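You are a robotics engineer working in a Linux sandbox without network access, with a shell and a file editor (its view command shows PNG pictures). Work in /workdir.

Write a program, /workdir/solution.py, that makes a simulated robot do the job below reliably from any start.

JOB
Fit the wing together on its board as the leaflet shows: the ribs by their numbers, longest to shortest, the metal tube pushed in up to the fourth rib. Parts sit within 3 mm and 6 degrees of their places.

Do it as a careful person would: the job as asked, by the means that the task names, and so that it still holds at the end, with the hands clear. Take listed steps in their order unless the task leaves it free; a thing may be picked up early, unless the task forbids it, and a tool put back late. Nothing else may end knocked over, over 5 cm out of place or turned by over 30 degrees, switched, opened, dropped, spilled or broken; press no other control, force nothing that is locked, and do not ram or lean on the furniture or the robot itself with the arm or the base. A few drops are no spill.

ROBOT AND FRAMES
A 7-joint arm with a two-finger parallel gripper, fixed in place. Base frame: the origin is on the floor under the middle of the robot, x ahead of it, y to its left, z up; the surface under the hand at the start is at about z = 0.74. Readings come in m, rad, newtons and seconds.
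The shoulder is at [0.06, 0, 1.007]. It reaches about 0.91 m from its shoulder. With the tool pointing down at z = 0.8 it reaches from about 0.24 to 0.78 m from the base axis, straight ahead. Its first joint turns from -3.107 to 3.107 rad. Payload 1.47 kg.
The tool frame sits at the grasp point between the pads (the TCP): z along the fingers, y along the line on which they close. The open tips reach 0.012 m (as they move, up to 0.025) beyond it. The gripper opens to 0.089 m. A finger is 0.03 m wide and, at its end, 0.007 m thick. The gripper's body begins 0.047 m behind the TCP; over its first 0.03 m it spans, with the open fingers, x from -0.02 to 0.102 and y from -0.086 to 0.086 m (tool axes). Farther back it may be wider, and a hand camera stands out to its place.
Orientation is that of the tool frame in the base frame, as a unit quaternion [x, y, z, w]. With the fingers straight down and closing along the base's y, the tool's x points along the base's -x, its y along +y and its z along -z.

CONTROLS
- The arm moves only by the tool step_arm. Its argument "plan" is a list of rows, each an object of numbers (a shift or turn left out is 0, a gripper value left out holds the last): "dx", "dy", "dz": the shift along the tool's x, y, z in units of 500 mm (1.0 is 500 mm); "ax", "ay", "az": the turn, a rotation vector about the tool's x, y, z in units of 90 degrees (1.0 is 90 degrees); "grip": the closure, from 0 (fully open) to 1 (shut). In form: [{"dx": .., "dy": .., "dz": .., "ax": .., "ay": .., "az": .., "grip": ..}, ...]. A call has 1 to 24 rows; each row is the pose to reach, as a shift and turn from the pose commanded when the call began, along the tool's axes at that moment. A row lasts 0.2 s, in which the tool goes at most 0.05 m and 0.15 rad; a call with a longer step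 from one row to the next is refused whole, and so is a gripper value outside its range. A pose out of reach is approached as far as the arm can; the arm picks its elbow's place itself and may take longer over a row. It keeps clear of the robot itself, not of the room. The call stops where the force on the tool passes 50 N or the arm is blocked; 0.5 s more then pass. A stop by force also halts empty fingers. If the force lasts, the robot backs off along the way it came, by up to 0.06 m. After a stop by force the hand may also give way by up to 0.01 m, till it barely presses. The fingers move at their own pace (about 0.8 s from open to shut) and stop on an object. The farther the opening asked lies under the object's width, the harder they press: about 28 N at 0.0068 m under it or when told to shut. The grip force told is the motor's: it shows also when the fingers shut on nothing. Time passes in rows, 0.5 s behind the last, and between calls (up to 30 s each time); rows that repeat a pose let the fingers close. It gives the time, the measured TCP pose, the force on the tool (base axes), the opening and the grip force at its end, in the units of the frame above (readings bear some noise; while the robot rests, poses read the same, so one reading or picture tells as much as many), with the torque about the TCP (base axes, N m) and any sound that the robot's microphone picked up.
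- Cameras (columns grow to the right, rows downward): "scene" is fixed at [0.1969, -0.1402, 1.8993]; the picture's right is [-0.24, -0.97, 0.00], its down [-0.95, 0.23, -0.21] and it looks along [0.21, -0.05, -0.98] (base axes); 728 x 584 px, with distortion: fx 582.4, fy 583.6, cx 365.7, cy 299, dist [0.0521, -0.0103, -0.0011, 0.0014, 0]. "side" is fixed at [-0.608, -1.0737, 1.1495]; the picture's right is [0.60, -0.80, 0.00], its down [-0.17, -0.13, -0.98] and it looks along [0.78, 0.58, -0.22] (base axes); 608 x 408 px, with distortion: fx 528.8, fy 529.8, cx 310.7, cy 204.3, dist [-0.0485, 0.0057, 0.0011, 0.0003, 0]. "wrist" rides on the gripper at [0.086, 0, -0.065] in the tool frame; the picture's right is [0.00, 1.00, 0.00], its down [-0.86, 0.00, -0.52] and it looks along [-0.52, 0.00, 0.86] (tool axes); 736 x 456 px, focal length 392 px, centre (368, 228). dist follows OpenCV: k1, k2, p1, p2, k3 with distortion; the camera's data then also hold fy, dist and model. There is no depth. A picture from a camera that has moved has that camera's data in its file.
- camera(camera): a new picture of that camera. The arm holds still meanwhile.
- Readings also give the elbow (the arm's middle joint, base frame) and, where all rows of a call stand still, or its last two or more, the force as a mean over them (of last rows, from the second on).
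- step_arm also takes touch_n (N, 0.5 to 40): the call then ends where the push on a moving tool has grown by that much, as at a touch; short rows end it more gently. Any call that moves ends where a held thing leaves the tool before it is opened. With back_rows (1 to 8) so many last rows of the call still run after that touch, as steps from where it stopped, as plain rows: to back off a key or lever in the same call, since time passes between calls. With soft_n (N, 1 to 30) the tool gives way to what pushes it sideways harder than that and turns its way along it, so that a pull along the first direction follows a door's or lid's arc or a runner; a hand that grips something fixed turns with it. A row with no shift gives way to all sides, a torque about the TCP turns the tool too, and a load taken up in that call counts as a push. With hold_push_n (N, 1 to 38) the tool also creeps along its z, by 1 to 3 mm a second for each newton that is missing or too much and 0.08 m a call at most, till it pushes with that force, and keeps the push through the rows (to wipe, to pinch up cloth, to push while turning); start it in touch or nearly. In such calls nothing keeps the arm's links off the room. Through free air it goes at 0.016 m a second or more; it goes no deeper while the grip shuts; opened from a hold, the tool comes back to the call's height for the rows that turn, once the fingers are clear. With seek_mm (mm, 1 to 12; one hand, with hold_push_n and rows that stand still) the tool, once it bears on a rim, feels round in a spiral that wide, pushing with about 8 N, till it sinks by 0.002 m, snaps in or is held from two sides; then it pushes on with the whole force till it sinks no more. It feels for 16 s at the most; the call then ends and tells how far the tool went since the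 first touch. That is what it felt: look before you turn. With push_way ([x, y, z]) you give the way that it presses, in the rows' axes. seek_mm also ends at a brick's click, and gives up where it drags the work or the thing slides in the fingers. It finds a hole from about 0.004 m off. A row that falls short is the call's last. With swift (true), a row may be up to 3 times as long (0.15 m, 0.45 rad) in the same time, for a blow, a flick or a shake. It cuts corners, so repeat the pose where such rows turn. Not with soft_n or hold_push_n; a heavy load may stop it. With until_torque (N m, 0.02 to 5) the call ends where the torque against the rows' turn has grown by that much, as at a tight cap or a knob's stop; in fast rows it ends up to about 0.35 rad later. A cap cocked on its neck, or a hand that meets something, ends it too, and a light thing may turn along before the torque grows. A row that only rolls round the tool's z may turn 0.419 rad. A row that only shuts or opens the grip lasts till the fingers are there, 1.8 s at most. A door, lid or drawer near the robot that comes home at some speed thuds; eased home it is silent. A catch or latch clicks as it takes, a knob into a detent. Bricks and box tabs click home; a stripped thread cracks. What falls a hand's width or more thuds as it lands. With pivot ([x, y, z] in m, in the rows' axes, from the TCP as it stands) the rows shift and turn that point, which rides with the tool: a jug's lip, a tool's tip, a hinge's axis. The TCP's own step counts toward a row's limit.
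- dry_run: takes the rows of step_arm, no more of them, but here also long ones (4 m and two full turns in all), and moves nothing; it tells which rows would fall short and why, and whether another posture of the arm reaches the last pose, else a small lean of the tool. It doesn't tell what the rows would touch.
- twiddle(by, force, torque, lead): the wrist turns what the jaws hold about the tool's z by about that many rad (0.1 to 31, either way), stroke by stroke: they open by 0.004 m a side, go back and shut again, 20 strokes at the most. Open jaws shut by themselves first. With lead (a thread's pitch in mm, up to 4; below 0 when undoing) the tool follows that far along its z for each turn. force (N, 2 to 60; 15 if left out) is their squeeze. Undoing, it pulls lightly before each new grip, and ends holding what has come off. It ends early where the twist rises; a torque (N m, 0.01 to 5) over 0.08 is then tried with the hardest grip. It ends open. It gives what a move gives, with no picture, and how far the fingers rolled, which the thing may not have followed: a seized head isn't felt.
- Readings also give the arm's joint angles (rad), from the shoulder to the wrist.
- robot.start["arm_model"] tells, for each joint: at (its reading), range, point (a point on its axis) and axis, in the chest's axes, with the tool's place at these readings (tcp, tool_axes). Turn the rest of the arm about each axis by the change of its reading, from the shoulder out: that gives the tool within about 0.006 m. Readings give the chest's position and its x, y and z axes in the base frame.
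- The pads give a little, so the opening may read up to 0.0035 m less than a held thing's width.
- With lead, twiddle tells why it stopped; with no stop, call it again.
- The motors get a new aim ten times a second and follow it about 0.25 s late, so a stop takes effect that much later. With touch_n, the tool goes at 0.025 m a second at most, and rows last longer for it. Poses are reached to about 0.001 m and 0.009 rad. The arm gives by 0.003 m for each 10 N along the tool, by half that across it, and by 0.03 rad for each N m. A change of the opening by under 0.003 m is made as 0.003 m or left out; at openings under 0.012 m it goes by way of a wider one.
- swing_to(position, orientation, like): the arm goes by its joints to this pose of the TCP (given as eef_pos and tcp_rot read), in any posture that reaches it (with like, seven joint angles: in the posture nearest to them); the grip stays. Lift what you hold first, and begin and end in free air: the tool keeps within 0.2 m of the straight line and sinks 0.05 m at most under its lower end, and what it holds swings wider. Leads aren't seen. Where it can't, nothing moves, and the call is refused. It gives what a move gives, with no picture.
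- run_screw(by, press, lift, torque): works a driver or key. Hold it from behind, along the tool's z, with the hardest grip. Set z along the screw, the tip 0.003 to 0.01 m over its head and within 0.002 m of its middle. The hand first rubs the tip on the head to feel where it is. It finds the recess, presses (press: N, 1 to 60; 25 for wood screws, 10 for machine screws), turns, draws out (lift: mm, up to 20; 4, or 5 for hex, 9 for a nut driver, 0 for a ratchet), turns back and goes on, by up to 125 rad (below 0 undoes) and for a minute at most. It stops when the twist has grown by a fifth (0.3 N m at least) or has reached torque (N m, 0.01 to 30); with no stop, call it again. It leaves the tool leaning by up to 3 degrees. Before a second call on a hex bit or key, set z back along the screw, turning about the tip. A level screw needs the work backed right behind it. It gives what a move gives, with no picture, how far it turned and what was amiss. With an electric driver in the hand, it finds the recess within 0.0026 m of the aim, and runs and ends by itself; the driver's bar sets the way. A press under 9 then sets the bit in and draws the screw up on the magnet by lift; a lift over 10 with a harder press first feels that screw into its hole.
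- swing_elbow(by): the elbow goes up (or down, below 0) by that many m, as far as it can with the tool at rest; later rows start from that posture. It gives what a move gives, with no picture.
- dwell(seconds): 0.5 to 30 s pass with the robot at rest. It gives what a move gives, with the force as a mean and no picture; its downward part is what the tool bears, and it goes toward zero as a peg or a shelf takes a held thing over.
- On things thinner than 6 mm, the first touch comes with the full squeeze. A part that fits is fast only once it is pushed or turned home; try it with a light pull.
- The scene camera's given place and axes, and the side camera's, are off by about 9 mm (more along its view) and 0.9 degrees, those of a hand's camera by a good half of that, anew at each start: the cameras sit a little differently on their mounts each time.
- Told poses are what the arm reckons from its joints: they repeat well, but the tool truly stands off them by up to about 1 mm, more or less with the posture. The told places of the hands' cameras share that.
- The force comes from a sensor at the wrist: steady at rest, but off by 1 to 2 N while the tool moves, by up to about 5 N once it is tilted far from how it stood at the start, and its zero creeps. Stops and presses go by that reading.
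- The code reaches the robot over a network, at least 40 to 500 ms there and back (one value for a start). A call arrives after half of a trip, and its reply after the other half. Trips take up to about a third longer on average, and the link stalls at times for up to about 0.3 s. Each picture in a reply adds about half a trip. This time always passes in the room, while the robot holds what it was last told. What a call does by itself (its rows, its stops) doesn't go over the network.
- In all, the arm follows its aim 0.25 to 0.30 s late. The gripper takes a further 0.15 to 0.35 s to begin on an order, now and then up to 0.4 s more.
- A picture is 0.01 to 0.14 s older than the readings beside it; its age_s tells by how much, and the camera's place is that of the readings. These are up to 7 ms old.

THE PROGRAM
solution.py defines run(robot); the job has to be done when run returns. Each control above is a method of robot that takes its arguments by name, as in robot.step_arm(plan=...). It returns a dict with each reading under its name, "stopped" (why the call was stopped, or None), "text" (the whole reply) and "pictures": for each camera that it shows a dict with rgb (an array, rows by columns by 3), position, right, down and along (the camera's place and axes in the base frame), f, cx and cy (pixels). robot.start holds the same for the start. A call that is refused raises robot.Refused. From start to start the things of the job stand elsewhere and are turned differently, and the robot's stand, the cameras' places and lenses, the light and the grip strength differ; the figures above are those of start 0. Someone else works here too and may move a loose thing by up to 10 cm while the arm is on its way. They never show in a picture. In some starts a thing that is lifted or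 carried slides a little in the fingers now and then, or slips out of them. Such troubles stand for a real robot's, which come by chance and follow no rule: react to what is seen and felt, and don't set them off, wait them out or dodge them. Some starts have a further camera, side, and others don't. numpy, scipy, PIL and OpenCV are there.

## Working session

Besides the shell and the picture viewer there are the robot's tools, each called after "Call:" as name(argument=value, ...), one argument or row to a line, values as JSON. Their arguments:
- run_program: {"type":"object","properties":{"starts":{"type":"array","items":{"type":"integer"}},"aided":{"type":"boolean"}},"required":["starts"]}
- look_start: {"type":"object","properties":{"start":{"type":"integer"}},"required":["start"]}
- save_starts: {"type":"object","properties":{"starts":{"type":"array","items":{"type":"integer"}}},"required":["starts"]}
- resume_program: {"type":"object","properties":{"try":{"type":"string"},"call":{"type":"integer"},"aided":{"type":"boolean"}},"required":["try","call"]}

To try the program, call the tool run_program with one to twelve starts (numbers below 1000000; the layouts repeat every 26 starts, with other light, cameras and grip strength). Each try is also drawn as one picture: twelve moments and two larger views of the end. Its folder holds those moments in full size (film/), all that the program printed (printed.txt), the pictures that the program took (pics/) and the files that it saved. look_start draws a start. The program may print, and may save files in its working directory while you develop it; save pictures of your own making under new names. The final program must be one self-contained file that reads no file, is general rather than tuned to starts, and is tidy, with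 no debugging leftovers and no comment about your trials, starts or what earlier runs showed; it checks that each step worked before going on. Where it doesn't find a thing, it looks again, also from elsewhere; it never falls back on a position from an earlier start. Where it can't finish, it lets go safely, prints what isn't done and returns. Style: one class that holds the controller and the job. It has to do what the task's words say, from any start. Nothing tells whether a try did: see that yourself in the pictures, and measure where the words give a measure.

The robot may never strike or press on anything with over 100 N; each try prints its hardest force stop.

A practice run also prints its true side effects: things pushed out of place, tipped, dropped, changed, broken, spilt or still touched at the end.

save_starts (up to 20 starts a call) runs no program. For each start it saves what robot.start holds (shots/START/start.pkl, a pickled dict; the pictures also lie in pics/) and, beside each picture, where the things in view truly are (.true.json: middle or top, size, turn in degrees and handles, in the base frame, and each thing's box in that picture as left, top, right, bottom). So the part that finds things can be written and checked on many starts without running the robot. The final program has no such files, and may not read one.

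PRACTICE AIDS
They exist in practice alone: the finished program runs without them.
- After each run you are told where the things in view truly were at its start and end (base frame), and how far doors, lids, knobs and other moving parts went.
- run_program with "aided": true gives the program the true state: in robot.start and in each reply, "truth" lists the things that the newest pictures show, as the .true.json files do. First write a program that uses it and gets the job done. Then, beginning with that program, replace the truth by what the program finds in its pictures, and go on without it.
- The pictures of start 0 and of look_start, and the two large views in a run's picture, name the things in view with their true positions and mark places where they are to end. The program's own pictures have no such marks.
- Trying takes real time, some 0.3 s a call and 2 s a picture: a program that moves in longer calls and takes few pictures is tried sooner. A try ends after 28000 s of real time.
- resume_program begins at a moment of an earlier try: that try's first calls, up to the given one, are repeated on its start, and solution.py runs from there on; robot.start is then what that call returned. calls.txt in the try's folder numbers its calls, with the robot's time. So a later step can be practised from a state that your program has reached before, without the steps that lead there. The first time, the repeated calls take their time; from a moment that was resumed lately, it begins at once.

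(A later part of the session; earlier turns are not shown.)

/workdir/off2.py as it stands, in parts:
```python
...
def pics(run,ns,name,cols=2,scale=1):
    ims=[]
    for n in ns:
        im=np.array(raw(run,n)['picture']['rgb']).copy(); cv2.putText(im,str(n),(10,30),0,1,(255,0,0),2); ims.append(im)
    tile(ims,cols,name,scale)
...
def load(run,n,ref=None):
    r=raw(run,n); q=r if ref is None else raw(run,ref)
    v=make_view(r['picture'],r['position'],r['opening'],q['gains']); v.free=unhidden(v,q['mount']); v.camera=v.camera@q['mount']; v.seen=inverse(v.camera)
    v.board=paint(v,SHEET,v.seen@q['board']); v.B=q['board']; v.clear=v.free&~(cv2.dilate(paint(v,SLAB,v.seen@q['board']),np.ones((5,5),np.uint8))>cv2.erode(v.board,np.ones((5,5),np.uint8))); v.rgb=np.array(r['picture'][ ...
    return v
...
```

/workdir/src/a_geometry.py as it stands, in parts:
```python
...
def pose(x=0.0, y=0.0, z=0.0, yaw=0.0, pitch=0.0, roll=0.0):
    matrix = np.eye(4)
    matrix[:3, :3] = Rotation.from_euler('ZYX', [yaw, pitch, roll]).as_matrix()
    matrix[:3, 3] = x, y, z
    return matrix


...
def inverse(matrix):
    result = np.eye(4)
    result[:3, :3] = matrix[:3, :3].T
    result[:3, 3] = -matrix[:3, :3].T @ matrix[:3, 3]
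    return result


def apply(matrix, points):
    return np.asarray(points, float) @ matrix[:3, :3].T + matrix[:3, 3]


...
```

```bash
cd /workdir && sed -n 400,760p src/d_robot.py; cat off2.py
```

```text
        ends = 3 if part.kind in ('rib', 'tip') else 0.01
        place, count = fit(part, part.pose, [view], [ends, 3, ends / 2, 0.01, 0.01, 20])
        self.note('hover', untwist(inverse(part.pose) @ place).round(1), count)  #DEV
        place, part.pose = place if count >= 15 else part.pose, None
        require(count >= 15 or astray, 'it is no longer where it was seen')
        if self.rack is not None and part.kind == 'rib' and overlap(place, part.length, self.rack, 212, 50):
            require(not rack_moved(view, self.rack), 'its rack has moved')
        tool = place @ reach
        if self.move(place @ pose(z=28) @ reach):
            self.move(tool, stride=4, touch_n=5)
        down = self.measured()[2, 3] - tool[2, 3] < (7 if part.place[2, 3] < 0 else 3 + 10 * abs(tool[2, 1]))
        if down:
            self.set_opening(0)
        if not down or not self.holding(None if part.roll else width):
            part.blocked.append(tool)
            raise RuntimeError('the fingers did not get round it')
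        slip = untwist(reach @ inverse(self.measured()) @ place)
        self.held = inverse(grip) @ twist(slip * [1, 0, 1, 0, 1, 0])
        self.lift(part, place, view)

    def drag(self, part, side):
        """Draws a part on the table away from the thing that it lies against, with the shut fingers on its top."""
        top = part.pose @ pose(0, side * max(2, 9 - part.width / 2), part.height)
        tool = self.upright_hand(top, fingertip(0))
        require(self.travel(raised(tool, 25), 0), 'the hand did not get to it')
        self.set_opening(0)
        if not self.move(raised(tool, -4), stride=1.5, touch_n=2):
            self.move(shifted(self.aim, 22 * side * top[:3, 1]), stride=2, hold_push_n=2)
        self.move(raised(self.aim, 50), stride=12)

    def lift(self, part, place, view):
        """Lifts the held part.

        A tube that is in the ribs is first drawn out; a strip whose rest comes along is peeled off, one end first.
        """
        along, across, up = apply(inverse(self.board @ self.parts[-1].place), place[:3, 3])
        if part.kind == 'tube' and along > -140 and np.hypot(across, up) < 7:
            self.move(shifted(self.aim, -(140 + along) * self.board[:3, 0]), stride=3)
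        start = self.aim
        self.move(raised(start, 30), stride=8)
        for side in (1, -1, None):
            require(self.holding(), 'it slipped out of the fingers')
            if part.length < 300 or abs(place[2, 3] - REST_Z) > 6 or not clings(part, view, self.photo(), place, 30):
                return
            require(side, 'it is wedged in its rest')
            self.move(start, stride=4, touch_n=4)
            pivot = place @ pose(inverse(self.held)[0, 3] + 70 * side)
            self.move(*[pivot @ pose(pitch=side * angle) @ inverse(pivot) @ start for angle in np.linspace(0.01, 0.08, 8)])
            self.move(raised(self.aim, 10), raised(start, 30), stride=3)

    def stand_up(self, fallen, part):
        """Points the hand upward and lets a fallen part tip over onto the lower pad; returns the posture then held.

        A part that only leant has been righted by the fingers as they shut.
        """
        if abs(fallen.roll) < 1.35 and self.holding(part.width):
            self.held[1, 3] = 0
            return part
        balanced = abs(inverse(self.held)[0, 3] - part.balance) <= 12
        if not balanced or abs(np.sin(fallen.roll)) < 0.99 or not self.holding(fallen.width):
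            return fallen
        side, bearing = np.sign(fallen.roll), bearing_of(self.board[:3, 3])
        start = pose(*SHOULDER[:2], 880, bearing) @ pose(280, yaw=side * np.pi / 2)
        self.carry(fallen, start)

        def tilt(degrees):
            return self.follow([start @ pose(z=272, roll=-side * angle) @ pose(z=-272) @ inverse(self.held)
                                for angle in np.radians(degrees)])

        require(tilt(np.arange(6, 97, 6)), 'it could not be stood up')
        balance = 90 + np.degrees(np.arctan2(fallen.height, fallen.width))
        for peak in (balance + 3, balance + 6):
            self.set_opening(np.hypot(fallen.width, fallen.height) + 3)
            tilt(96 + (peak - 96) * np.array([0.3, 0.6, 0.85, 1, 1, 1, 0.7, 0.3, 0]))
            self.set_opening(0)
            self.photo()  #DEV
            self.note('tipped', round(peak), round(self.opening(), 1))  #DEV
            if not self.holding(fallen.width):
                break
        tilt(np.arange(90, -1, -6))
        if not self.holding(part.width):
            return fallen
        self.held = self.held @ pose(z=fallen.height)
        return part

    # ------------------------------------------------------------ fitting a part

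    def carry(self, part, place):
        """Brings the part that is held to a pose, gently and close over the work."""
        tool = place @ inverse(self.held)
        load = [apply(self.held, np.outer(np.linspace(-0.5, 0.5, 7), (part.length, 0, 0)))]
        height = BOARD_Z + (24 if part.kind in ('spar', 'edge') else 35) + tool[2, 3] - place[2, 3]
        poses = self.route(tool, height, load, 30)
        arrived = self.follow(poses + path(poses[-1], tool, 20))
        require(self.holding(), 'it slipped out of the fingers')
        require(arrived, 'the hand did not get to the board')

    def sight(self, part):
        """Measures the board and the held part in one picture; returns the tool's pose that fits the part."""
        view = self.photo()
        require(self.holding(), 'it slipped out of the fingers')
        board = self.board_in(view, least=0)
        ends = 2 if part.kind in ('rib', 'tip') else 0.01
        place, count = fit(part, view.tool @ self.held, [view], [ends, 0.5, 0.01, 0.01, 0.01, 3])
        self.note('in hand', untwist(inverse(view.tool @ self.held) @ place).round(2), count)  #DEV
        if count > 25:
            self.held = inverse(view.tool) @ place
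        return board @ part.place @ inverse(self.held)

    def lower(self, tool, dip=0.0):
        """Goes down from above a pose until something is touched; returns by how much the hand stays above it.

        A rib dips its nose on the way, so that the main spar centres it before its tail passes the trailing edge.
        """
        spar = self.board @ self.parts[0].place
        entry = spar @ pose(roll=-dip) @ inverse(spar) @ tool
        self.move(raised(self.aim, max(0.0, tool[2, 3] + 17 - self.aim[2, 3])), raised(entry, 17), stride=10)
        self.move(raised(entry, 5.5), raised(tool, 1.2), raised(tool, -3), stride=1.5, touch_n=5)
        self.note('lowered', untwist(inverse(tool) @ self.measured()).round(1))  #DEV
        return self.measured()[2, 3] - tool[2, 3]

    def seat(self, part, feel):
        """Sets the held part into its place; with feel, tries close by as long as it stays high."""
        self.carry(part, raised(self.board @ part.place, 24))
        allowance = {'rib': (0, 0.25, 0), 'tip': (0.4, 0, 0)}.get(part.kind, (0, 0, 0))
        tool = shifted(self.sight(part), self.board[:3, :3] @ allowance)
        enough = {'spar': 1.6, 'edge': 2.8, 'rib': 6.2, 'carbon': 6, 'tip': 12.5}[part.kind]
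        dip, trials = 0.035 * (feel and part.kind == 'rib'), []
        for shift in SHIFTS:
            trial = shifted(tool, (self.board @ part.place)[:3, :2] @ shift)
            height = self.lower(trial, dip)
            require(self.holding(), 'it slipped out of the fingers')
            if height < enough or not feel:
                break
            trials.append((height + 0.3 * np.hypot(*shift), trial))
        else:
            self.lower(min(trials, key=lambda option: option[0])[1], dip)
        self.let_go()

    def turn_over(self, fallen):
        """Lays a fallen strip across the spars, its held end rolled so far that it tips onto its underside."""
        spot = inverse(self.held)[0, 3]
        level = self.goal(fallen, spot)
        place = level @ resting(fallen.body, -TIPPING * np.sign(fallen.roll) * (abs(spot) > 100))
        self.carry(fallen, raised(level, 32))
        require(self.move(raised(place, 26) @ inverse(self.held)), 'the hand did not get to the board')
        self.photo()  #DEV
        self.move(place @ inverse(self.held), stride=2, touch_n=2)
        self.set_opening(self.opening() + 9)
        self.held = None
        self.move(self.aim @ pose(z=-25), stride=4)

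    def let_go(self):
        self.set_opening(np.clip(self.opening() + 8, 12, FULL_OPENING))
        self.held = None
        self.move(raised(self.aim, 45), stride=12)

    def press(self, part, point):
        """Pushes the part down with the shut fingers; returns by how much its top then stands too high."""
        tool = self.upright_hand(self.board @ part.place @ pose(*point), fingertip(0))
        self.follow(self.route(raised(tool, 30), tool[2, 3] + 30), 0)
        self.set_opening(0)
        self.move(raised(tool, 15))
        self.move(raised(tool, -3), stride=1.5, touch_n=8)
        height = self.measured()[2, 3] - tool[2, 3]
        self.note('pressed', round(height, 1))  #DEV
        self.move(raised(tool, 45), stride=12)
        return height

    def slide_back(self, part):
        """Slides the carbon spar to its place, as it creeps along its notches; returns whether it is there."""
        for _ in range(5):
            view = self.look_down(apply(self.board @ part.place, (-125, 0, 0)), 200)
            home = self.board_in(view) @ part.place
            shift = apply(inverse(home), between_ends(view, part, home, 14)[:3, 3])[0]
            self.note('crept', round(shift, 1))  #DEV
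            if abs(shift) < 1.4:
                return True
            step = np.clip(shift, -6, 6)
            tool = self.upright_hand(home @ pose(step / 2), fingertip(part.width) + part.tips + 1)
            require(self.travel(raised(tool, 25), part.width + 9), 'the hand did not get to it')
            if self.move(tool, stride=4, touch_n=5):
                self.set_opening(0)
                self.move(shifted(tool, -step * home[:3, 0]), stride=0.7, touch_n=4)
            self.let_go()
        return abs(shift) < 2.5

    def thread(self, part):
        """Feeds the held tube through the ribs' holes as far as the fingers can go, slowly where it meets a rib."""
        def tool_at(back):
            return self.board @ part.place @ pose(-back, side, up + 0.4) @ inverse(self.held)

        last = 68 + apply(inverse(self.held), [(0, 0, 0), (0, 0, 25)])[:, 0].max()
        legs = [(face + step, stride) for face in (132, 88, 44) for step, stride in ((4, 2.5), (-5, 0.5))]
        legs = [leg for leg in legs if leg[0] > last] + [(last, 0.7)]
        self.carry(part, self.board @ part.place @ pose(-140, 0, 15))
        for side, up in POKES:
            self.move(tool_at(140), stride=6)
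            all(self.move(tool_at(back), stride=stride, touch_n=2) for back, stride in legs)
            self.note('poked', side, up, apply(inverse(self.board @ part.place), (self.measured() @ self.held)[:3, 3]).round(1))  #DEV
            require(self.holding(), 'it slipped out of the fingers')
            if np.linalg.norm((self.measured() - tool_at(last))[:3, 3]) < 4:
                return self.let_go()
            self.move(tool_at(140), stride=5)
        raise RuntimeError('it does not go through the holes')

    def push_home(self, part, force):
        """Pushes the tube in with the shut fingers; returns whether it comes to a stop where it should."""
        self.board_in(self.look_down((self.board @ part.place)[:3, 3], 240))
        end = self.board @ part.place @ pose(-part.length / 2 - 15, 0, -3)
        tool, along = self.upright_hand(end, fingertip(0)), end[:3, 0]
        self.travel(raised(shifted(tool, -72 * along), 30), 0)
        self.set_opening(0)
        self.move(shifted(tool, -72 * along), stride=4, touch_n=4)
        if self.move(shifted(tool, -4 * along), stride=2.5, touch_n=force):
            self.move(shifted(tool, 4 * along), stride=0.4, touch_n=force)
        short = (tool[:3, 3] - self.measured()[:3, 3]) @ along
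        self.note('pushed', round(short, 1))  #DEV
        self.move(shifted(self.aim, -6 * along))
        self.move(raised(self.aim, 50), stride=12)
        return abs(short) < 2.2

    def shows_home(self, part, farther):
        """Whether a picture shows the part in its place."""
        home = self.board @ part.place
        if part.length > 300:
            view = self.look_across(part, home, farther)
        elif part.kind == 'rib':
            point = apply(home, (0, -70 - farther, 10))
            view = self.look(self.easiest([(0.5 * turn, viewpoint(point, 170 + farther, heading_of(home) + turn, 0.1))
                                           for turn in (0, np.pi)]))
        else:
            view = self.look_down(home[:3, 3], 200 + farther)
        home = self.board_in(view) @ part.place
        guesses = [home, home @ pose(yaw=np.pi)] if part.kind == 'spar' else [home]
        spreads = [3, 3, 1, 0.01, 0.01, 20] if part.kind == 'tip' else [0.05, 0.3, 3, 0.01, 20, 3]
        place, count = max((fit(part, guess, [view], spreads) for guess in guesses), key=lambda option: option[1])
        if part.kind == 'carbon':
            place = between_ends(view, part, home)
        error = np.linalg.norm(apply(place, part.body.corners) - apply(home, part.body.corners), axis=1).max()
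        self.note('inspected', part.name, untwist(inverse(home) @ place).round(1), count, round(error, 1))  #DEV
        return count > 40 and error < 2.3

    def inspect(self, part):
        """Whether the part is in its place; a picture that says no gets a second opinion."""
        return any(self.shows_home(part, farther) for farther in (0, 40))

    def expect(self, part, posture):
        """Notes where to look first for a part that is about to be let go of in this posture."""
        part.hint = self.board @ posture.place
        part.last_seen = part.hint[:2, 3]

    def insert(self, part, found):
        """Threads the held tube and pushes it home; one that lay astray is first laid flat and taken anew."""
        if found is not part:
            self.expect(part, found)
            self.carry(found, raised(part.hint, 24))
            self.lower(raised(part.hint, -3) @ inverse(self.held))
            self.let_go()
            require(self.survey(part, self.look_down(part.hint[:3, 3], 430)), 'it has rolled away')
            self.pick(part)
        self.expect(part, part)
        self.thread(part)
        require(any(self.push_home(part, force) for force in (2, 3, 5)), 'it did not go home')

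    def install(self, part):
        """One attempt at a part, from finding it to checking it in its place."""
        found = self.locate(part) if part.pose is None else part
        part.last_seen = found.pose[:2, 3]
        if part.blocked and part.open_side and found.pose[2, 3] < RACK_Z - 1:
            self.drag(found, part.open_side)
            part.pose = None
            part.blocked.clear()
            raise RuntimeError('it lay against something and is drawn away')
        self.pick(found, astray=part.hint is not None)
        part.blocked.clear()
        if part.kind == 'tube':
            return self.insert(part, found)
        if found.crosswise:
            self.expect(part, found)
            self.turn_over(found)
            raise RuntimeError('it had fallen over and is laid down again')
        held = self.stand_up(found, part) if found.roll else found
        self.expect(part, held)
        self.seat(held, feel=found is part)
        require(not held.roll and held.place is part.place, 'it had fallen over and is laid down again')
        points = {'tip': [(8, -3)], 'carbon': [(-88, 0), (88, 0)]}.get(part.kind, [])
        heights = [self.press(part, (*point, part.height)) for point in points]
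        require(all(abs(height) < 2.3 for height in heights), 'it stands too high')
        require((part.kind != 'carbon' or self.slide_back(part)) and self.inspect(part), 'it does not sit in its place')

    # ------------------------------------------------------------ the whole job

    def free_hand(self):
        """Lets go after a trouble; a part that is still held is first set down."""
        if self.held is not None and self.holding():
            self.move(raised(self.aim, TABLE_Z + 20 - self.aim[2, 3]), stride=3, touch_n=4)
        self.let_go()

    def persist(self, step, part):
        """Does a step with a part, again after each trouble; returns what the step returns."""
        for _ in range(ATTEMPTS):
            self.note('=====', part.name)  #DEV
            try:
                if self.board is None:
                    self.find_board()
                return step(part)
            except (RuntimeError, self.robot.Refused) as trouble:
                print(f'{part.name}: {trouble}')
                self.troubled = True
                self.trouble(part, trouble)  #DEV
                if self.held is not None or part.last_seen is None:
                    part.last_seen, part.hint = self.aim[:2, 3], None
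                self.free_hand()
        raise RuntimeError(f'the {part.name} could not be fitted')

    def complete(self, part):
        part.fitted = False
        self.persist(self.install, part)
        part.fitted = True

    def review(self):
        """Looks again at the parts that later ones can jolt out of place, and fits those anew that have moved.

        After a trouble this takes in the spars or the ribs too, as long as nothing lies on them.
        """
        checks = {'edge': self.inspect, 'tip': self.inspect, 'carbon': self.slide_back}
        kinds = {part.kind for part in self.parts if part.fitted}
        if self.troubled and 'carbon' not in kinds:
            checks['rib' if 'rib' in kinds else 'spar'] = self.inspect
        self.troubled = False
        for part in self.parts:
            if part.fitted and part.kind in checks and not self.persist(checks[part.kind], part):
                print(f'{part.name}: it has left its place')
                self.expect(part, part)
                if part.kind == 'edge':
                    part.spots = {44 * bay: abs(bay) / 4 for bay in range(-2, 3)}
                self.complete(part)

    def work(self):
        try:
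            for part in self.parts:
                self.complete(part)
                if self.troubled or part.name in ('rib 8', 'tube'):
                    self.review()
        except (RuntimeError, self.robot.Refused) as trouble:
            print(f'Stopped: {trouble}.')
        self.move(raised(self.aim, max(0.0, 950 - self.aim[2, 3])), opening=FULL_OPENING)
        missing = [part.name for part in self.parts if not part.fitted]
        print('Not done: ' + ', '.join(missing) if missing else 'The wing is assembled.')
import pickle,numpy as np,cv2,time,glob,os,json
np.set_printoptions(suppress=True, linewidth=220, precision=2)
exec(''.join(open(f'/workdir/src/{n}.py').read() for n in ('a_geometry','b_vision','c_find')))
def raw(run,n): return pickle.load(open(f'/workdir/runs/{run}/p{n}.pkl','rb'))
def tile(ims,cols,name,scale=1):
    h,w=ims[0].shape[:2]; rows=(len(ims)+cols-1)//cols
    out=np.zeros((rows*h,cols*w,3),np.uint8)
    for i,im in enumerate(ims): out[i//cols*h:i//cols*h+im.shape[0],i%cols*w:i%cols*w+im.shape[1]]=im[:h,:w] if im.ndim==3 else im[:h,:w,None]
    if scale!=1: out=cv2.resize(out,None,fx=scale,fy=scale,interpolation=cv2.INTER_AREA)
    cv2.imwrite(f'/workdir/v/{name}.png',out[...,::-1])
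def pics(run,ns,name,cols=2,scale=1):
    ims=[]
    for n in ns:
        im=np.array(raw(run,n)['picture']['rgb']).copy(); cv2.putText(im,str(n),(10,30),0,1,(255,0,0),2); ims.append(im)
    tile(ims,cols,name,scale)
PARTS=make_parts(); SHEET=prism(box_outline(235,.1),0,-210,210,50)
SLAB=prism([(-117.5,-20),(117.5,-20),(117.5,0),(-117.5,0)],0,-210,210,50)
STARTS=[0,1,4,5,8,13,20,21,22,24,32,16]
def load(run,n,ref=None):
    r=raw(run,n); q=r if ref is None else raw(run,ref)
    v=make_view(r['picture'],r['position'],r['opening'],q['gains']); v.free=unhidden(v,q['mount']); v.camera=v.camera@q['mount']; v.seen=inverse(v.camera)
    v.board=paint(v,SHEET,v.seen@q['board']); v.B=q['board']; v.clear=v.free&~(cv2.dilate(paint(v,SLAB,v.seen@q['board']),np.ones((5,5),np.uint8))>cv2.erode(v.board,np.ones((5,5),np.uint8))); v.rgb=np.array(r['picture']['rgb']); v.raw=r; [setattr(p,'fitted',f) for p,(_,_,f) in zip(PARTS,r['parts'])]; v.wing,v.wood=wing_masks(v,PARTS,q['board']); v.name=f'{run[4:]}/{n}'
    return v
def truths(run,ns):
    out={}
    for n in ns:
        for t in raw(run,n)['truth'] or []:
            name={'joiner tube':'tube','wing tip block':'tip block'}.get(t['name'],t['name']); yaw=np.radians(t['yaw'])
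            if name=='plywood rib': name='rib %d'%round((156-t['size'][1]*1000)/6+1); yaw+=np.pi/2
            if name=='tip block': yaw+=np.pi/2
            h=[p.height for p in PARTS if p.name==name]
            out[name]=pose(t['centre'][0]*1000,t['centre'][1]*1000,t['centre'][2]*1000-(h[0]/2 if h else 0),yaw)
    return out
LINES=plan_lines(); JIG=joined(jig_blocks(PARTS))
RIM=prism([(-210,-117.5),(210,-117.5),(210,117.5),(-210,117.5)],2,-0.01,0,5)
def picno(run,pat):
    out=[];n=0
    for l in open(f'/workdir/runs/{run}/log.txt'):
        if '#pic' in l: n=int(l.split()[1])
        if pat in l: out.append(n)
    return out
def builder(run,n):
    exec(open('/workdir/src/d_robot.py').read(),globals())
    r=raw(run,n); d=WingBuilder.__new__(WingBuilder); d.parts=make_parts(); d.board=d.bench=r['board']; d.rack=r.get('rack'); d.rest_z=r.get('rest_z',752); d.note=lambda *a:None
    for p,(_,at,f) in zip(d.parts,r['parts']): p.pose,p.fitted=at,f
    d.jig=JIG; d.sheet=RIM; d.lines=LINES
    return d,[p for p in d.parts if not p.fitted][0]
```

```bash
cd /workdir && cp -r src src_v10 && ls runs | tail -14 && grep -n "#pic\|=====\|identified\|guesses\|leading\|grip\|hover\|in hand\|lowered" runs/036_start114/log.txt | sed -n 20,110p | cut -c1-220
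```

```text
034_start107
035_start107
036_start112
036_start113
036_start114
036_start115
036_start116
036_start117
036_start118
036_start119
036_start120
036_start121
036_start122
036_start123
66:   #pic 14 e[-0.3  0.2 -0.4 -2.1 -1.8  0.5] j[-0.26, 0.166, -0.038, 2.028, -0.028, 1.045, -0.283]
69:[93] ===== rear spar
73:   #pic 15 e[ 0.4 -0.  -0.2 -0.9 -2.4  1.6] j[-0.559, 0.229, -0.468, 1.7, 0.164, 0.7, -0.101]
74:[99] guesses [(1.83, array([ 435., -439.]))]
78:   #pic 16 e[-0.2 -0.3  0.1  1.9 -1.2  2.8] j[-0.909, 0.635, -0.038, 1.37, 0.089, 1.218, 0.599]
80:[105] grip 0.0 [ 0.   0.  28.1] ypr[  0.   0. 180.] [ 435.6 -438.4  780. ] ypr[ -0.2   0.  180. ] 4.0
84:   #pic 17 e[-0.5  0.5  0.1  1.3 -0.6  1.7] j[-0.855, 0.496, -0.014, 1.761, 0.01, 0.887, -0.869]
85:[112] hover [ 0.  -0.1 -0.   0.   0.   0.4] 174
90:   #pic 18 e[-0.5 -0.1  0.3  1.5 -1.2  2.4] j[-0.85, 0.545, -0.016, 1.766, 0.012, 0.833, -0.866]
92:   #pic 19 e[-0.   0.7 -0.2  1.7 -0.1 -5.4] j[-0.365, -0.051, -0.042, 2.613, -0.002, 0.578, 1.107]
94:[124] in hand [ 0.   -0.02  0.    0.    0.   -0.07] 15
97:[128] lowered [ 0.2 -0.3 -0.2  1.2 -1.5 -4. ]
103:   #pic 20 e[-0.3 -0.   0.5 -1.8 -1.3  2.9] j[-0.232, -0.038, -0.105, 2.281, -0.051, 0.991, -0.356]
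106:[137] ===== leading edge
110:   #pic 21 e[ 0.  -0.1  0.   0.2  0.2 -1.4] j[-0.572, 0.225, -0.454, 1.705, 0.159, 0.693, -0.101]
111:[143] guesses [(1.8, array([ 491., -660.])), (1.52, array([ 434., -542.]))]
115:   #pic 22 e[-0.1  0.4  0.2 -2.6  1.  -1.4] j[-0.312, 0.892, -0.553, 1.484, -1.0, 0.649, 1.977]
116:[150] measured leading edge 0 [ 490.3 -660.9  740.2] ypr[166.9  -0.3   0. ] 0.97 True
117:[150] grip 1.7 [107.2  -0.   27.5] ypr[180.   -9.7 180. ] [ 386.  -636.5  767.7] ypr[-13.1  -9.7 180. ] 9.0
121:   #pic 23 e[ 0.6  0.5 -1.1  2.   1.4 -2.3] j[-1.194, 0.913, 0.07, 1.121, 0.099, 1.011, -0.976]
122:[159] hover [ 0.  -0.4  0.  -0.  -0.   2.4] 118
128:   #pic 24 e[ 0.2  1.2 -0.7 -3.6  3.  11.8] j[-1.084, 0.464, 0.553, 1.974, -0.112, 0.855, -2.009]
130:[171] in hand [0. 0. 0. 0. 0. 0.] 0
133:[174] lowered [  1.4   0.3 -11.8   3.3   1.7  -2.1]
134:[174] TROUBLE leading edge it slipped out of the fingers
137:[177] ===== leading edge
141:   #pic 25 e[-0.  -0.1 -0.5 -1.9  0.6  2.7] j[0.045, -0.473, -0.497, 2.347, -0.391, 0.696, 0.291]
142:[186] guesses [(1.66, array([ 432., -541.])), (1.56, array([ 508., -214.]))]
146:   #pic 26 e[-0.5 -0.4 -0.2 -2.8 -0.8 -0.6] j[-0.969, 0.791, -0.023, 1.115, -0.014, 1.197, 0.609]
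150:   #pic 27 e[ 0.3 -0.4 -0.3 -1.5 -3.6 -2.6] j[-0.14, 0.435, -0.84, 2.037, 0.813, 0.349, -0.585]
151:[200] identified trailing edge 0 [ 435.5 -541.4  752.4] ypr[-0.1 -0.   0.7] 0.68
155:   #pic 28 e[ 0.1  0.  -0.  -2.9  0.3 -0.1] j[-0.424, 0.398, -0.014, 1.733, -0.002, 1.108, -0.054]
159:   #pic 29 e[-0.4 -0.2 -0.4  3.6  0.7 -2.1] j[0.335, -0.269, -0.894, 2.637, -0.773, 0.182, 0.576]
160:[214] identified leading edge -120 [ 500.3 -231.9  758.2] ypr[-111.8   -0.2   -0. ] 0.29
164:   #pic 30 e[-0.1 -0.4  0.1 -0.3 -0.4 -0.8] j[-0.503, 0.234, -0.531, 1.703, 0.188, 0.698, -0.119]
165:[224] guesses [(1.53, array([ 432., -542.]))]
169:   #pic 31 e[ 0.3  0.   0.1 -2.9 -0.1  3.9] j[-0.969, 0.792, -0.023, 1.114, -0.014, 1.196, 0.595]
173:   #pic 32 e[-0.2  0.   0.1 -0.7 -3.9 -1.3] j[-0.126, 0.442, -0.855, 2.037, 0.834, 0.356, -0.599]
174:[236] identified trailing edge 0 [ 435.5 -541.6  752.1] ypr[-0.1  0.  -0.2] 0.67
178:   #pic 33 e[-0.5 -0.2  0.2 -1.2  0.6 -0.1] j[-0.475, -0.382, -0.541, 2.279, -0.349, 0.668, 0.255]
179:[245] guesses [(1.53, array([ 432., -543.])), (1.81, array([ 539., -149.]))]
183:   #pic 34 e[-0.1 -0.1 -0.  -2.4 -1.6 -0.4] j[-0.288, 0.241, -0.016, 1.976, -0.002, 0.878, 0.082]
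187:   #pic 35 e[ 0.   0.2 -0.5 -0.9  0.4 -4.8] j[-1.112, -0.253, 0.918, 2.621, 0.763, 0.18, -0.576]
188:[257] identified leading edge 0 [ 536.6 -149.4  766.6] ypr[68.2  0.1  0.2] 0.38
192:   #pic 36 e[ 0.2 -0.2  0.5  1.8  3.3 -1.1] j[-0.948, 0.52, 0.049, 1.587, -0.103, 0.963, -2.421]
196:   #pic 37 e[-0.1 -0.3  0.7 -1.3  2.7  0.2] j[-0.164, 0.429, -0.812, 2.037, 0.808, 0.335, -0.581]
197:[274] identified trailing edge 0 [ 435.2 -541.4  752.1] ypr[-0.2  0.1  0.8] 0.86
201:   #pic 38 e[-0.2 -0.2  0.2 -3.8 -3.6  1.4] j[0.178, -0.7, -0.428, 2.498, -0.469, 0.792, 0.36]
202:[283] guesses [(1.64, array([ 510., -213.])), (1.45, array([ 536., -540.]))]
206:   #pic 39 e[ 0.2 -0.1  0.1  0.9 -1.2 -1.2] j[-0.422, 0.403, -0.012, 1.726, 0.0, 1.112, -0.068]
210:   #pic 40 e[ 0.4 -0.1 -0.1 -0.6 -0.1  2.4] j[0.349, -0.26, -0.899, 2.63, -0.771, 0.182, 0.583]
211:[295] identified leading edge -120 [ 500.1 -232.2  757.7] ypr[-111.8   -0.1    0. ] 0.31
215:   #pic 41 e[-0.3 -0.2  0.2  0.2 -1.1  1.9] j[-0.768, 0.812, -0.01, 1.105, -0.077, 1.164, -2.21]
219:   #pic 42 e[ 0.   0.2  0.   2.6 -0.6 -1.4] j[-0.199, 0.606, -0.731, 1.768, 0.824, 0.454, -0.55]
220:[318] identified trailing edge 0 [ 493.8 -541.9  752. ] ypr[-0.2  0.1  0.5] 0.6
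224:   #pic 43 e[-0.1  0.4 -0.1 -3.5  1.7 -3.7] j[-1.496, 0.686, 0.663, 1.433, -0.963, 0.323, 0.627]
225:[327] guesses []
229:   #pic 44 e[ 0.1  0.3  0.1  1.8 -1.6 -3.5] j[-1.272, 0.398, 0.009, 1.436, -0.002, 0.764, -0.003]
230:[335] guesses [(1.44, array([ 439., -542.]))]
234:   #pic 45 e[-0.1 -0.2  0.2 -1.9 -2.4  1. ] j[-0.962, 0.813, -0.023, 1.077, -0.012, 1.213, 0.599]
238:   #pic 46 e[-0.1 -0.2  0.4 -2.4  2.9 -1.7] j[-0.147, 0.443, -0.826, 2.026, 0.826, 0.346, -0.592]
239:[348] identified trailing edge 0 [ 435.5 -541.3  752.1] ypr[-0.1 -0.1  0.5] 0.67
243:   #pic 47 e[ 0.1 -0.3 -0.2 -4.7  1.4  0.9] j[-0.129, 0.513, -0.719, 1.518, 0.574, 0.562, -0.34]
244:[356] guesses []
248:   #pic 48 e[ 0.  -0.3 -0.1  1.9  0.1  0.5] j[0.08, -0.616, 0.457, 2.447, 0.454, 0.75, -0.339]
249:[364] guesses []
253:   #pic 49 e[ 0.3 -0.2  0.1 -2.6  0.7  0.4] j[0.569, -0.81, 0.014, 2.519, 0.012, 1.08, -0.009]
254:[369] guesses []
258:   #pic 50 e[-0.   0.3  0.4  1.3  2.8 -0.7] j[-0.101, -0.937, -0.295, 2.543, -0.34, 1.178, 0.307]
259:[374] guesses [(1.78, array([ 505., -228.]))]
263:   #pic 51 e[ 0.2  0.1  0.2 -1.8 -5.9  2. ] j[-0.45, 0.414, -0.014, 1.71, -0.003, 1.122, -0.075]
267:   #pic 52 e[ 0.3 -0.5 -0.   3.3  0.8 -3.8] j[0.339, -0.257, -0.92, 2.625, -0.766, 0.178, 0.571]
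268:[387] identified trailing edge 0 [ 500.9 -229.8  759.4] ypr[ 68.2   0.1 -44. ] 0.37
272:   #pic 53 e[-0.1 -0.   0.5 -1.8 -0.2  1. ] j[0.777, 0.099, -0.031, 1.843, 0.002, 0.654, 0.002]
273:[396] guesses []
274:[396] TROUBLE leading edge it is nowhere to be seen
277:[398] ===== leading edge
281:   #pic 54 e[ 0.2 -0.2  0.6  0.9 -2.5 -3.4] j[0.079, -0.476, -0.525, 2.344, -0.407, 0.702, 0.295]
282:[406] guesses [(1.63, array([ 433., -542.])), (1.57, array([ 510., -214.]))]
286:   #pic 55 e[-0.1 -0.5  0.5 -1.5 -1.6 -0.3] j[-0.967, 0.801, -0.026, 1.1, -0.009, 1.203, 0.59]
290:   #pic 56 e[-0.2 -0.4  0.2 -1.2 -4.6 -1.8] j[-0.157, 0.433, -0.82, 2.033, 0.801, 0.346, -0.574]
291:[421] identified trailing edge 0 [ 435.6 -541.1  752. ] ypr[-0.1 -0.   3.9] 0.67
295:   #pic 57 e[-0.3 -0.4  0.2  3.2 -1.  -4.2] j[-0.431, 0.405, -0.009, 1.726, 0.002, 1.114, -0.059]
299:   #pic 58 e[-0.3  0.5  0.6  1.4  1.  -0.4] j[0.353, -0.258, -0.911, 2.63, -0.775, 0.176, 0.579]
300:[435] identified leading edge -120 [ 500.6 -231.6  758.3] ypr[-111.7   -0.3    0. ] 0.3
304:   #pic 59 e[-0.4 -0.  -0.  -2.6  0.6 -0.2] j[-0.508, 0.23, -0.524, 1.707, 0.182, 0.695, -0.113]
305:[445] guesses [(1.53, array([ 439., -542.]))]
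309:   #pic 60 e[ 0.2  0.1 -0.1  1.9 -1.4  1.7] j[-0.962, 0.813, -0.024, 1.077, -0.009, 1.21, 0.597]
313:   #pic 61 e[ 0.4 -0.2 -0.2  2.6 -4.3 -2.9] j[-0.15, 0.445, -0.827, 2.018, 0.819, 0.361, -0.588]
314:[458] identified trailing edge 0 [ 435.5 -541.5  752.1] ypr[-0.1  0.1 -0.7] 0.66
318:   #pic 62 e[ 0.1 -0.5 -0.3 -1.  -0.7  0.9] j[-0.466, -0.384, -0.548, 2.276, -0.351, 0.674, 0.258]
```

```bash
cd /workdir && python -c "
from off2 import *
pics('036_start114',[19,20,21,22,23,24,25,26,27],'a',3,0.7)"; cat src/x_dev.py
```

```text
import pickle, time, traceback, zlib, base64
np.set_printoptions(suppress=True, linewidth=220, precision=2)


def show(m):
    return f"{m[:3, 3].round(1)} ypr{np.degrees(Rotation.from_matrix(m[:3, :3]).as_euler('ZYX')).round(1)}"


class Enough(Exception):
    pass


class Dev(WingBuilder):
    shots = 0
    troubles = 0
    log = None
    drops = {}

    def out(self, *a):
        if self.log is None:
            self.log = open('log.txt', 'w')
        print(*a, file=self.log, flush=True)

    def note(self, *a):
        self.out(f"[{self.reply['time_s']:.0f}]", *a)

    def trouble(self, part, trouble):
        self.note('TROUBLE', part.name, trouble)
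        self.troubles += 1
        if self.troubles >= LIMIT:
            self.robot.camera(camera='scene')
            raise Enough('dev limit')

    def trace(self, target, options):
        r = self.reply
        e = untwist(inverse(target) @ self.measured())
        t = r['text'].split('\n')
        extra = [l for l in t if not any(l.startswith(k) for k in ('time_s', 'eef_pos', 'tcp_rot', 'ft_force', 'moment', 'opening', 'grasp_force', 'joint angles', 'elbow', 'chest', 'joints allow', 'mean force'))]
        self.out(f"   ~{r['time_s']:.1f} at {target[:3, 3].round(1)} h{np.degrees(heading_of(target)):.0f} e{e.round(1)} F{r['ft_force']} M{r['moment']} o{r['opening'] * 1000:.1f} g{r['grasp_force']} {options or ''} {' | '.join(extra)[:260]}")

    def keep(self, picture):
        self.shots += 1
        v = make_view(picture, self.measured()[:3, 3], 0, 1)
        self.out(f"   #pic {self.shots} e{untwist(inverse(self.aim) @ v.tool).round(1)} j{self.reply['joint angles']}")
        pickle.dump(dict(picture=picture, position=self.measured()[:3, 3], aim=self.aim, opening=self.opening(), mount=self.mount, board=self.board, gains=self.gains, held=self.held,
                         parts=[(p.name, p.pose, p.fitted) for p in self.parts], time=self.reply['time_s'], rest_z=self.rest_z, rack=self.rack), open(f'p{self.shots}.pkl', 'wb'))

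    def carry(self, part, place):
        if self.drops.get(part.name) and any(part is p for p in self.parts):
            share = self.drops[part.name].pop()
            tool = place @ inverse(self.held)
            poses = self.route(tool, BOARD_Z + (24 if part.kind in ('spar', 'edge') else 35) + tool[2, 3] - place[2, 3], (), 30)
            n = max(1, int(len(poses) * share) - 2)
            self.follow(poses[:n])
            self.follow(poses[n:n + 3] or [self.aim], part.width + 14)
            self.set_opening(0)
            self.note('DROPPED', part.name, share)
            raise RuntimeError('dropped on purpose')
        super().carry(part, place)


LIMIT = 5
STATE = None
DROPS = None
EXPERIMENT = None


def run(robot):
    try:
        d = Dev(robot)
        if STATE:
            s = pickle.loads(base64.b64decode(STATE))
            d.mount, d.board, d.bench, d.gains, d.rest_z = s['mount'], s['board'], s['board'], s['gains'], s.get('rest_z', REST_Z)
            d.rack = s.get('rack')
            todo = []
            for p, (_, at, fitted) in zip(d.parts, s['parts']):
                p.fitted = fitted
                if not fitted:
                    todo.append(p)
                    p.pose = at if len(todo) > 1 else None
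            todo[0].last_seen = d.aim[:2, 3]
            install = d.install
            done = [p.name for p in d.parts if p.fitted]
            def some(part):
                if part.name in done:
                    return done.remove(part.name)
                if part.name in [p.name for p in todo[s["count"]:]]:
                    raise Enough('enough')
                install(part)
            d.install = some
        if DROPS:
            rng = np.random.default_rng(zlib.crc32(repr(robot.start['eef_pos']).encode()))
            d.drops = {}
            for name in DROPS(rng):
                d.drops.setdefault(str(name), []).append(round(float(rng.uniform(0.05, 0.95)), 2))
            print('drops', d.drops)
        EXPERIMENT(d) if EXPERIMENT else d.work()
    except Enough as e:
        print(e)
    except Exception:
        traceback.print_exc()
```

View /workdir/v/a.png

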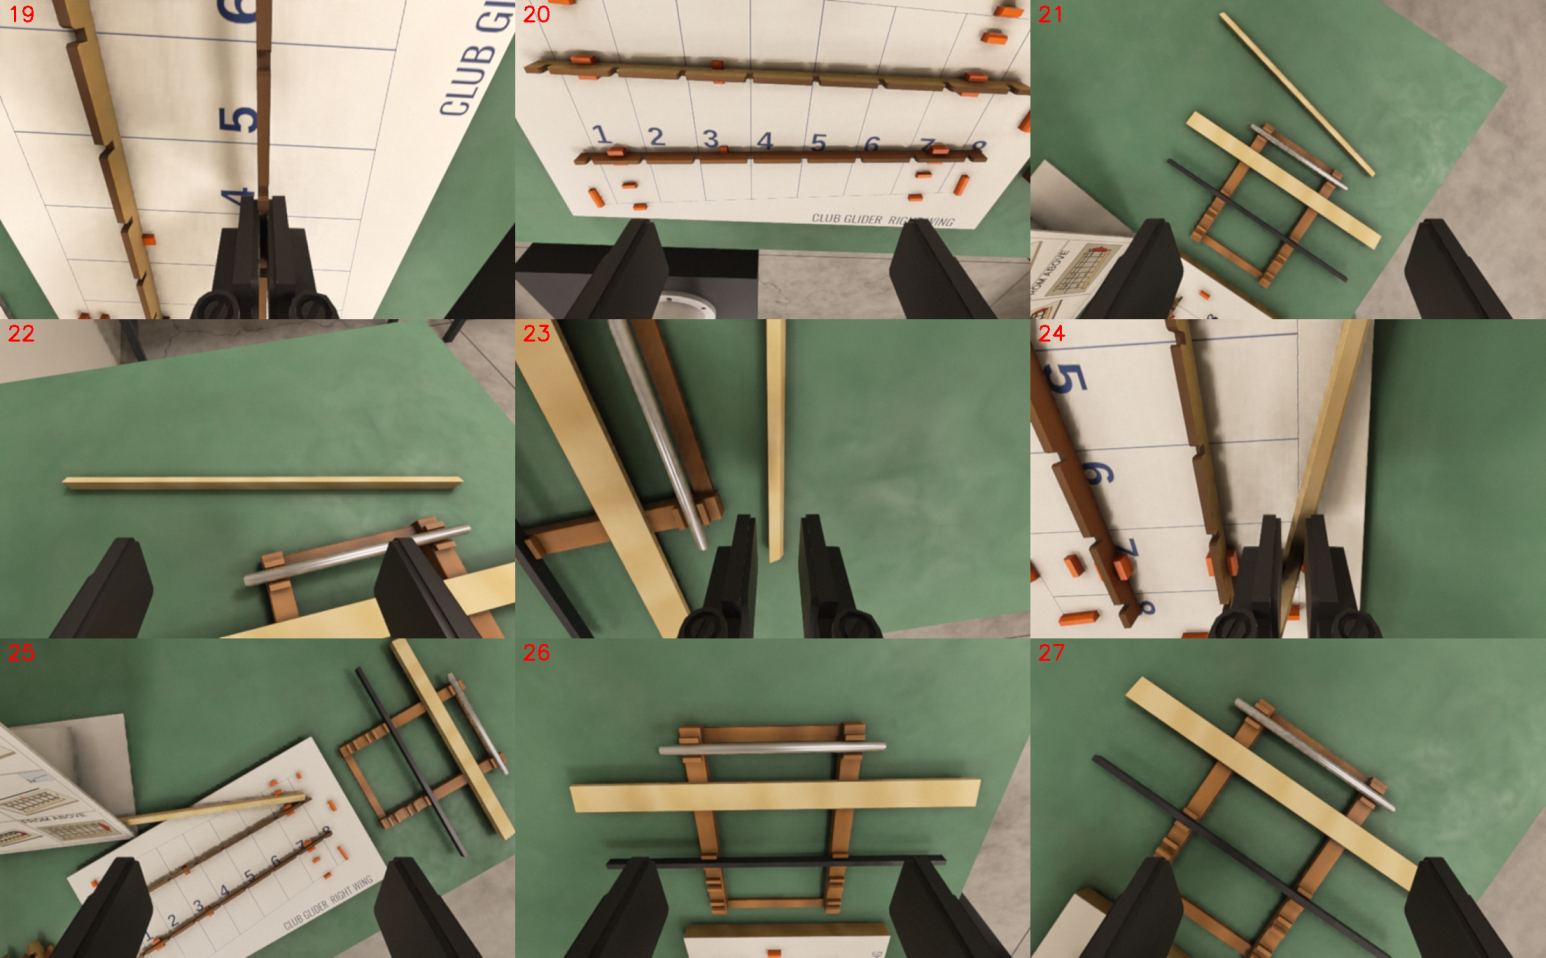

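```bash
cd /workdir && sed -n 117,137p runs/036_start114/log.txt | cut -c1-260; python -c "
from off2 import *
pics('036_start114',[28,29,33,34,35,38],'a',2,1.0)"
```

```text
[150] grip 1.7 [107.2  -0.   27.5] ypr[180.   -9.7 180. ] [ 386.  -636.5  767.7] ypr[-13.1  -9.7 180. ] 9.0
   ~154.7 at [ 370.9 -633.   865. ] h-13 e[ 0.3 -0.3  0.1  0.2  3.4 -4.1] F[-0.1, 0.0, 0.4] M[-0.02, -0.02, -0.01] o17.5 g0.0  
   ~156.3 at [ 370.9 -633.   865. ] h-13 e[ 0.1  0.5 -0.2  2.   3.1 -1.9] F[0.8, 0.6, -0.5] M[-0.1, 0.1, -0.04] o17.5 g0.1 swing 
   ~157.9 at [ 370.9 -633.   824.6] h-13 e[ 0.6  0.5 -1.1  3.7  0.9 -1.8] F[-0.1, 0.5, 0.1] M[-0.09, -0.01, -0.02] o17.5 g0.1  
   #pic 23 e[ 0.6  0.5 -1.1  2.   1.4 -2.3] j[-1.194, 0.913, 0.07, 1.121, 0.099, 1.011, -0.976]
[159] hover [ 0.  -0.4  0.  -0.  -0.   2.4] 118
   ~160.0 at [ 386.  -636.3  795.7] h-13 e[ 2.1  2.6 -5.5 -4.4  3.8 -0.1] F[0.3, -0.2, 1.3] M[0.01, 0.06, 0.0] o17.5 g0.1  
   ~163.0 at [ 386.  -636.3  767.7] h-13 e[ 0.1  0.5 -0.3  1.3  1.1  0.4] F[0.4, 0.6, -0.1] M[-0.08, 0.06, -0.01] o17.5 g0.0 {'touch_n': 5} 
   ~164.2 at [ 386.  -636.3  767.7] h-13 e[ 0.1  0.5 -0.3  1.3  1.1  0.4] F[0.3, 0.6, -0.1] M[-0.09, 0.03, -0.01] o9.2 g27.9  
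   ~165.7 at [ 386.  -636.3  797.7] h-13 e[-0.3 -0.1 -0.2  3.3  0.9  0.5] F[-0.2, 0.3, -0.3] M[-0.04, -0.02, -0.01] o9.2 g27.7  
   ~170.3 at [ 503.6 -252.7  811.6] h88 e[ 0.4  1.3 -0.7 -4.6  3.2 11.4] F[2.5, -0.5, -0.1] M[0.08, -0.09, -0.56] o10.8 g28.3  
   #pic 24 e[ 0.2  1.2 -0.7 -3.6  3.  11.8] j[-1.084, 0.464, 0.553, 1.974, -0.112, 0.855, -2.009]
[171] board [ 0.03 -0.15  0.09 -0.12 -0.19  1.46] 283
[171] in hand [0. 0. 0. 0. 0. 0.] 0
   ~172.5 at [ 503.6 -252.6  804.7] h88 e[-0.4 -0.4 -0.3  3.3  1.7 -2.1] F[0.8, -0.2, -0.4] M[0.05, 0.12, 0.02] o0.0 g22.8  stopped in row 1: the held thing left the tool; the commanded pose is now the measured one
   ~174.4 at [ 503.6 -252.6  784.7] h88 e[  1.9   0.3 -14.8   3.3   1.7  -2.1] F[0.4, -0.2, 0.2] M[-0.01, 0.06, 0.01] o0.0 g22.6 {'touch_n': 5} stopped in row 7: the force on the tool changed by as much as was asked; the commanded pose now lies on the row's li
[174] lowered [  1.4   0.3 -11.8   3.3   1.7  -2.1]
[174] TROUBLE leading edge it slipped out of the fingers
   ~175.7 at [ 503.4 -252.8  799.6] h88 e[ 0.3  0.  -1.1  0.1 -0.6 -1.1] F[1.5, 0.1, 1.7] M[0.0, 0.04, 0.03] o11.6 g0.1  
   ~177.3 at [ 503.4 -252.8  844.6] h88 e[ 0.4 -0.2 -0.5  1.5  0.8 -1. ] F[0.4, -0.1, -0.6] M[0.02, 0.06, 0.01] o11.9 g0.0  
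[177] ===== leading edge
```

View /workdir/v/a.png

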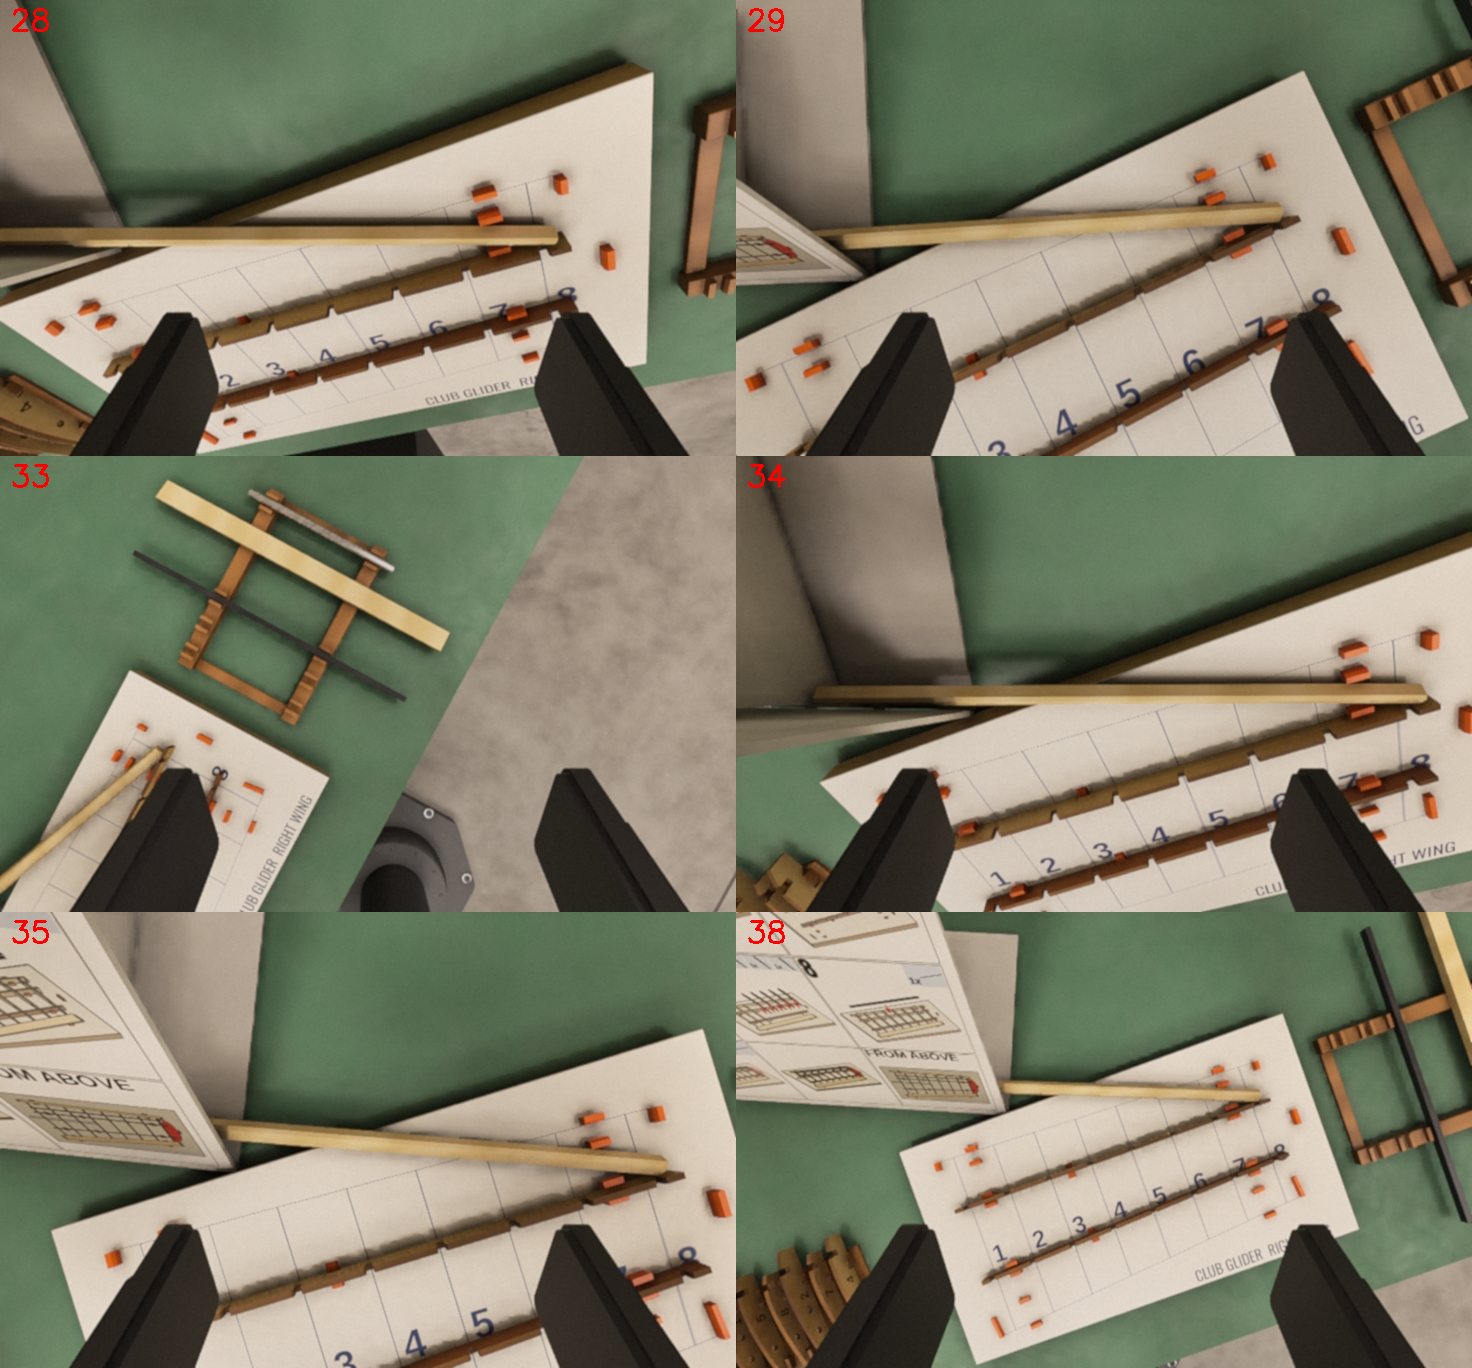

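```bash
cd /workdir && ls shots | wc -l; python - <<'E'
from off2 import *
import json,glob
for d in sorted(glob.glob('shots/*'),key=lambda s:int(s.split('/')[1]))[:30]:
    T={}
    for f in glob.glob(d+'/**/*.true.json',recursive=True):
        j=json.load(open(f))
        for t in (j if isinstance(j,list) else j.get('things',j.get('truth',[]))): T[t['name']]=t
    if d.endswith('/0'): print(list(T)); print([t for n,t in T.items() if 'leaf' in n or 'board' in n])
    b=[t for n,t in T.items() if 'board' in n]; l=[t for n,t in T.items() if 'leaf' in n]
    if b and l:
        b,l=b[0],l[0]; B=pose(*np.array(b['centre'])*1000,np.radians(b['yaw']))
        print(d,b['centre'],b['yaw'],apply(inverse(B),np.array(l['centre'])*1000).round(),round(l['yaw']-b['yaw']),l['size'])
E
cat runs/036_start114/printed.txt | tail -30 | cut -c1-300; ls runs/036_start114 | grep -v pkl
```

```text
45
['main spar', 'rear spar', 'leading edge', 'trailing edge', 'carbon spar', 'joiner tube', 'plywood rib', 'wing tip block', 'building board']
[{'name': 'building board', 'centre': [0.425, -0.15, 0.753], 'size': [0.42, 0.235, 0.027], 'yaw': -90.0, 'tilt': 0, 'foot_top_z': [0.74, 0.767], 'box': [243, 247, 464, 413]}]
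leading edge: it slipped out of the fingers
leading edge: it is nowhere to be seen
leading edge: it is nowhere to be seen
leading edge: it is nowhere to be seen
leading edge: it is nowhere to be seen
leading edge: it is nowhere to be seen
leading edge: it is nowhere to be seen
leading edge: it is nowhere to be seen
leading edge: it is nowhere to be seen
leading edge: it is nowhere to be seen
leading edge: it is nowhere to be seen
leading edge: it is nowhere to be seen
leading edge: the fingers did not get round it
leading edge: the fingers did not get round it
Stopped: the leading edge could not be fitted.
Not done: leading edge, trailing edge, rib 1, rib 2, rib 3, rib 4, rib 5, rib 6, rib 7, rib 8, carbon spar, tip block, tube
calls.txt
film
film.png
log.txt
pics
printed.txt
solution.py
```

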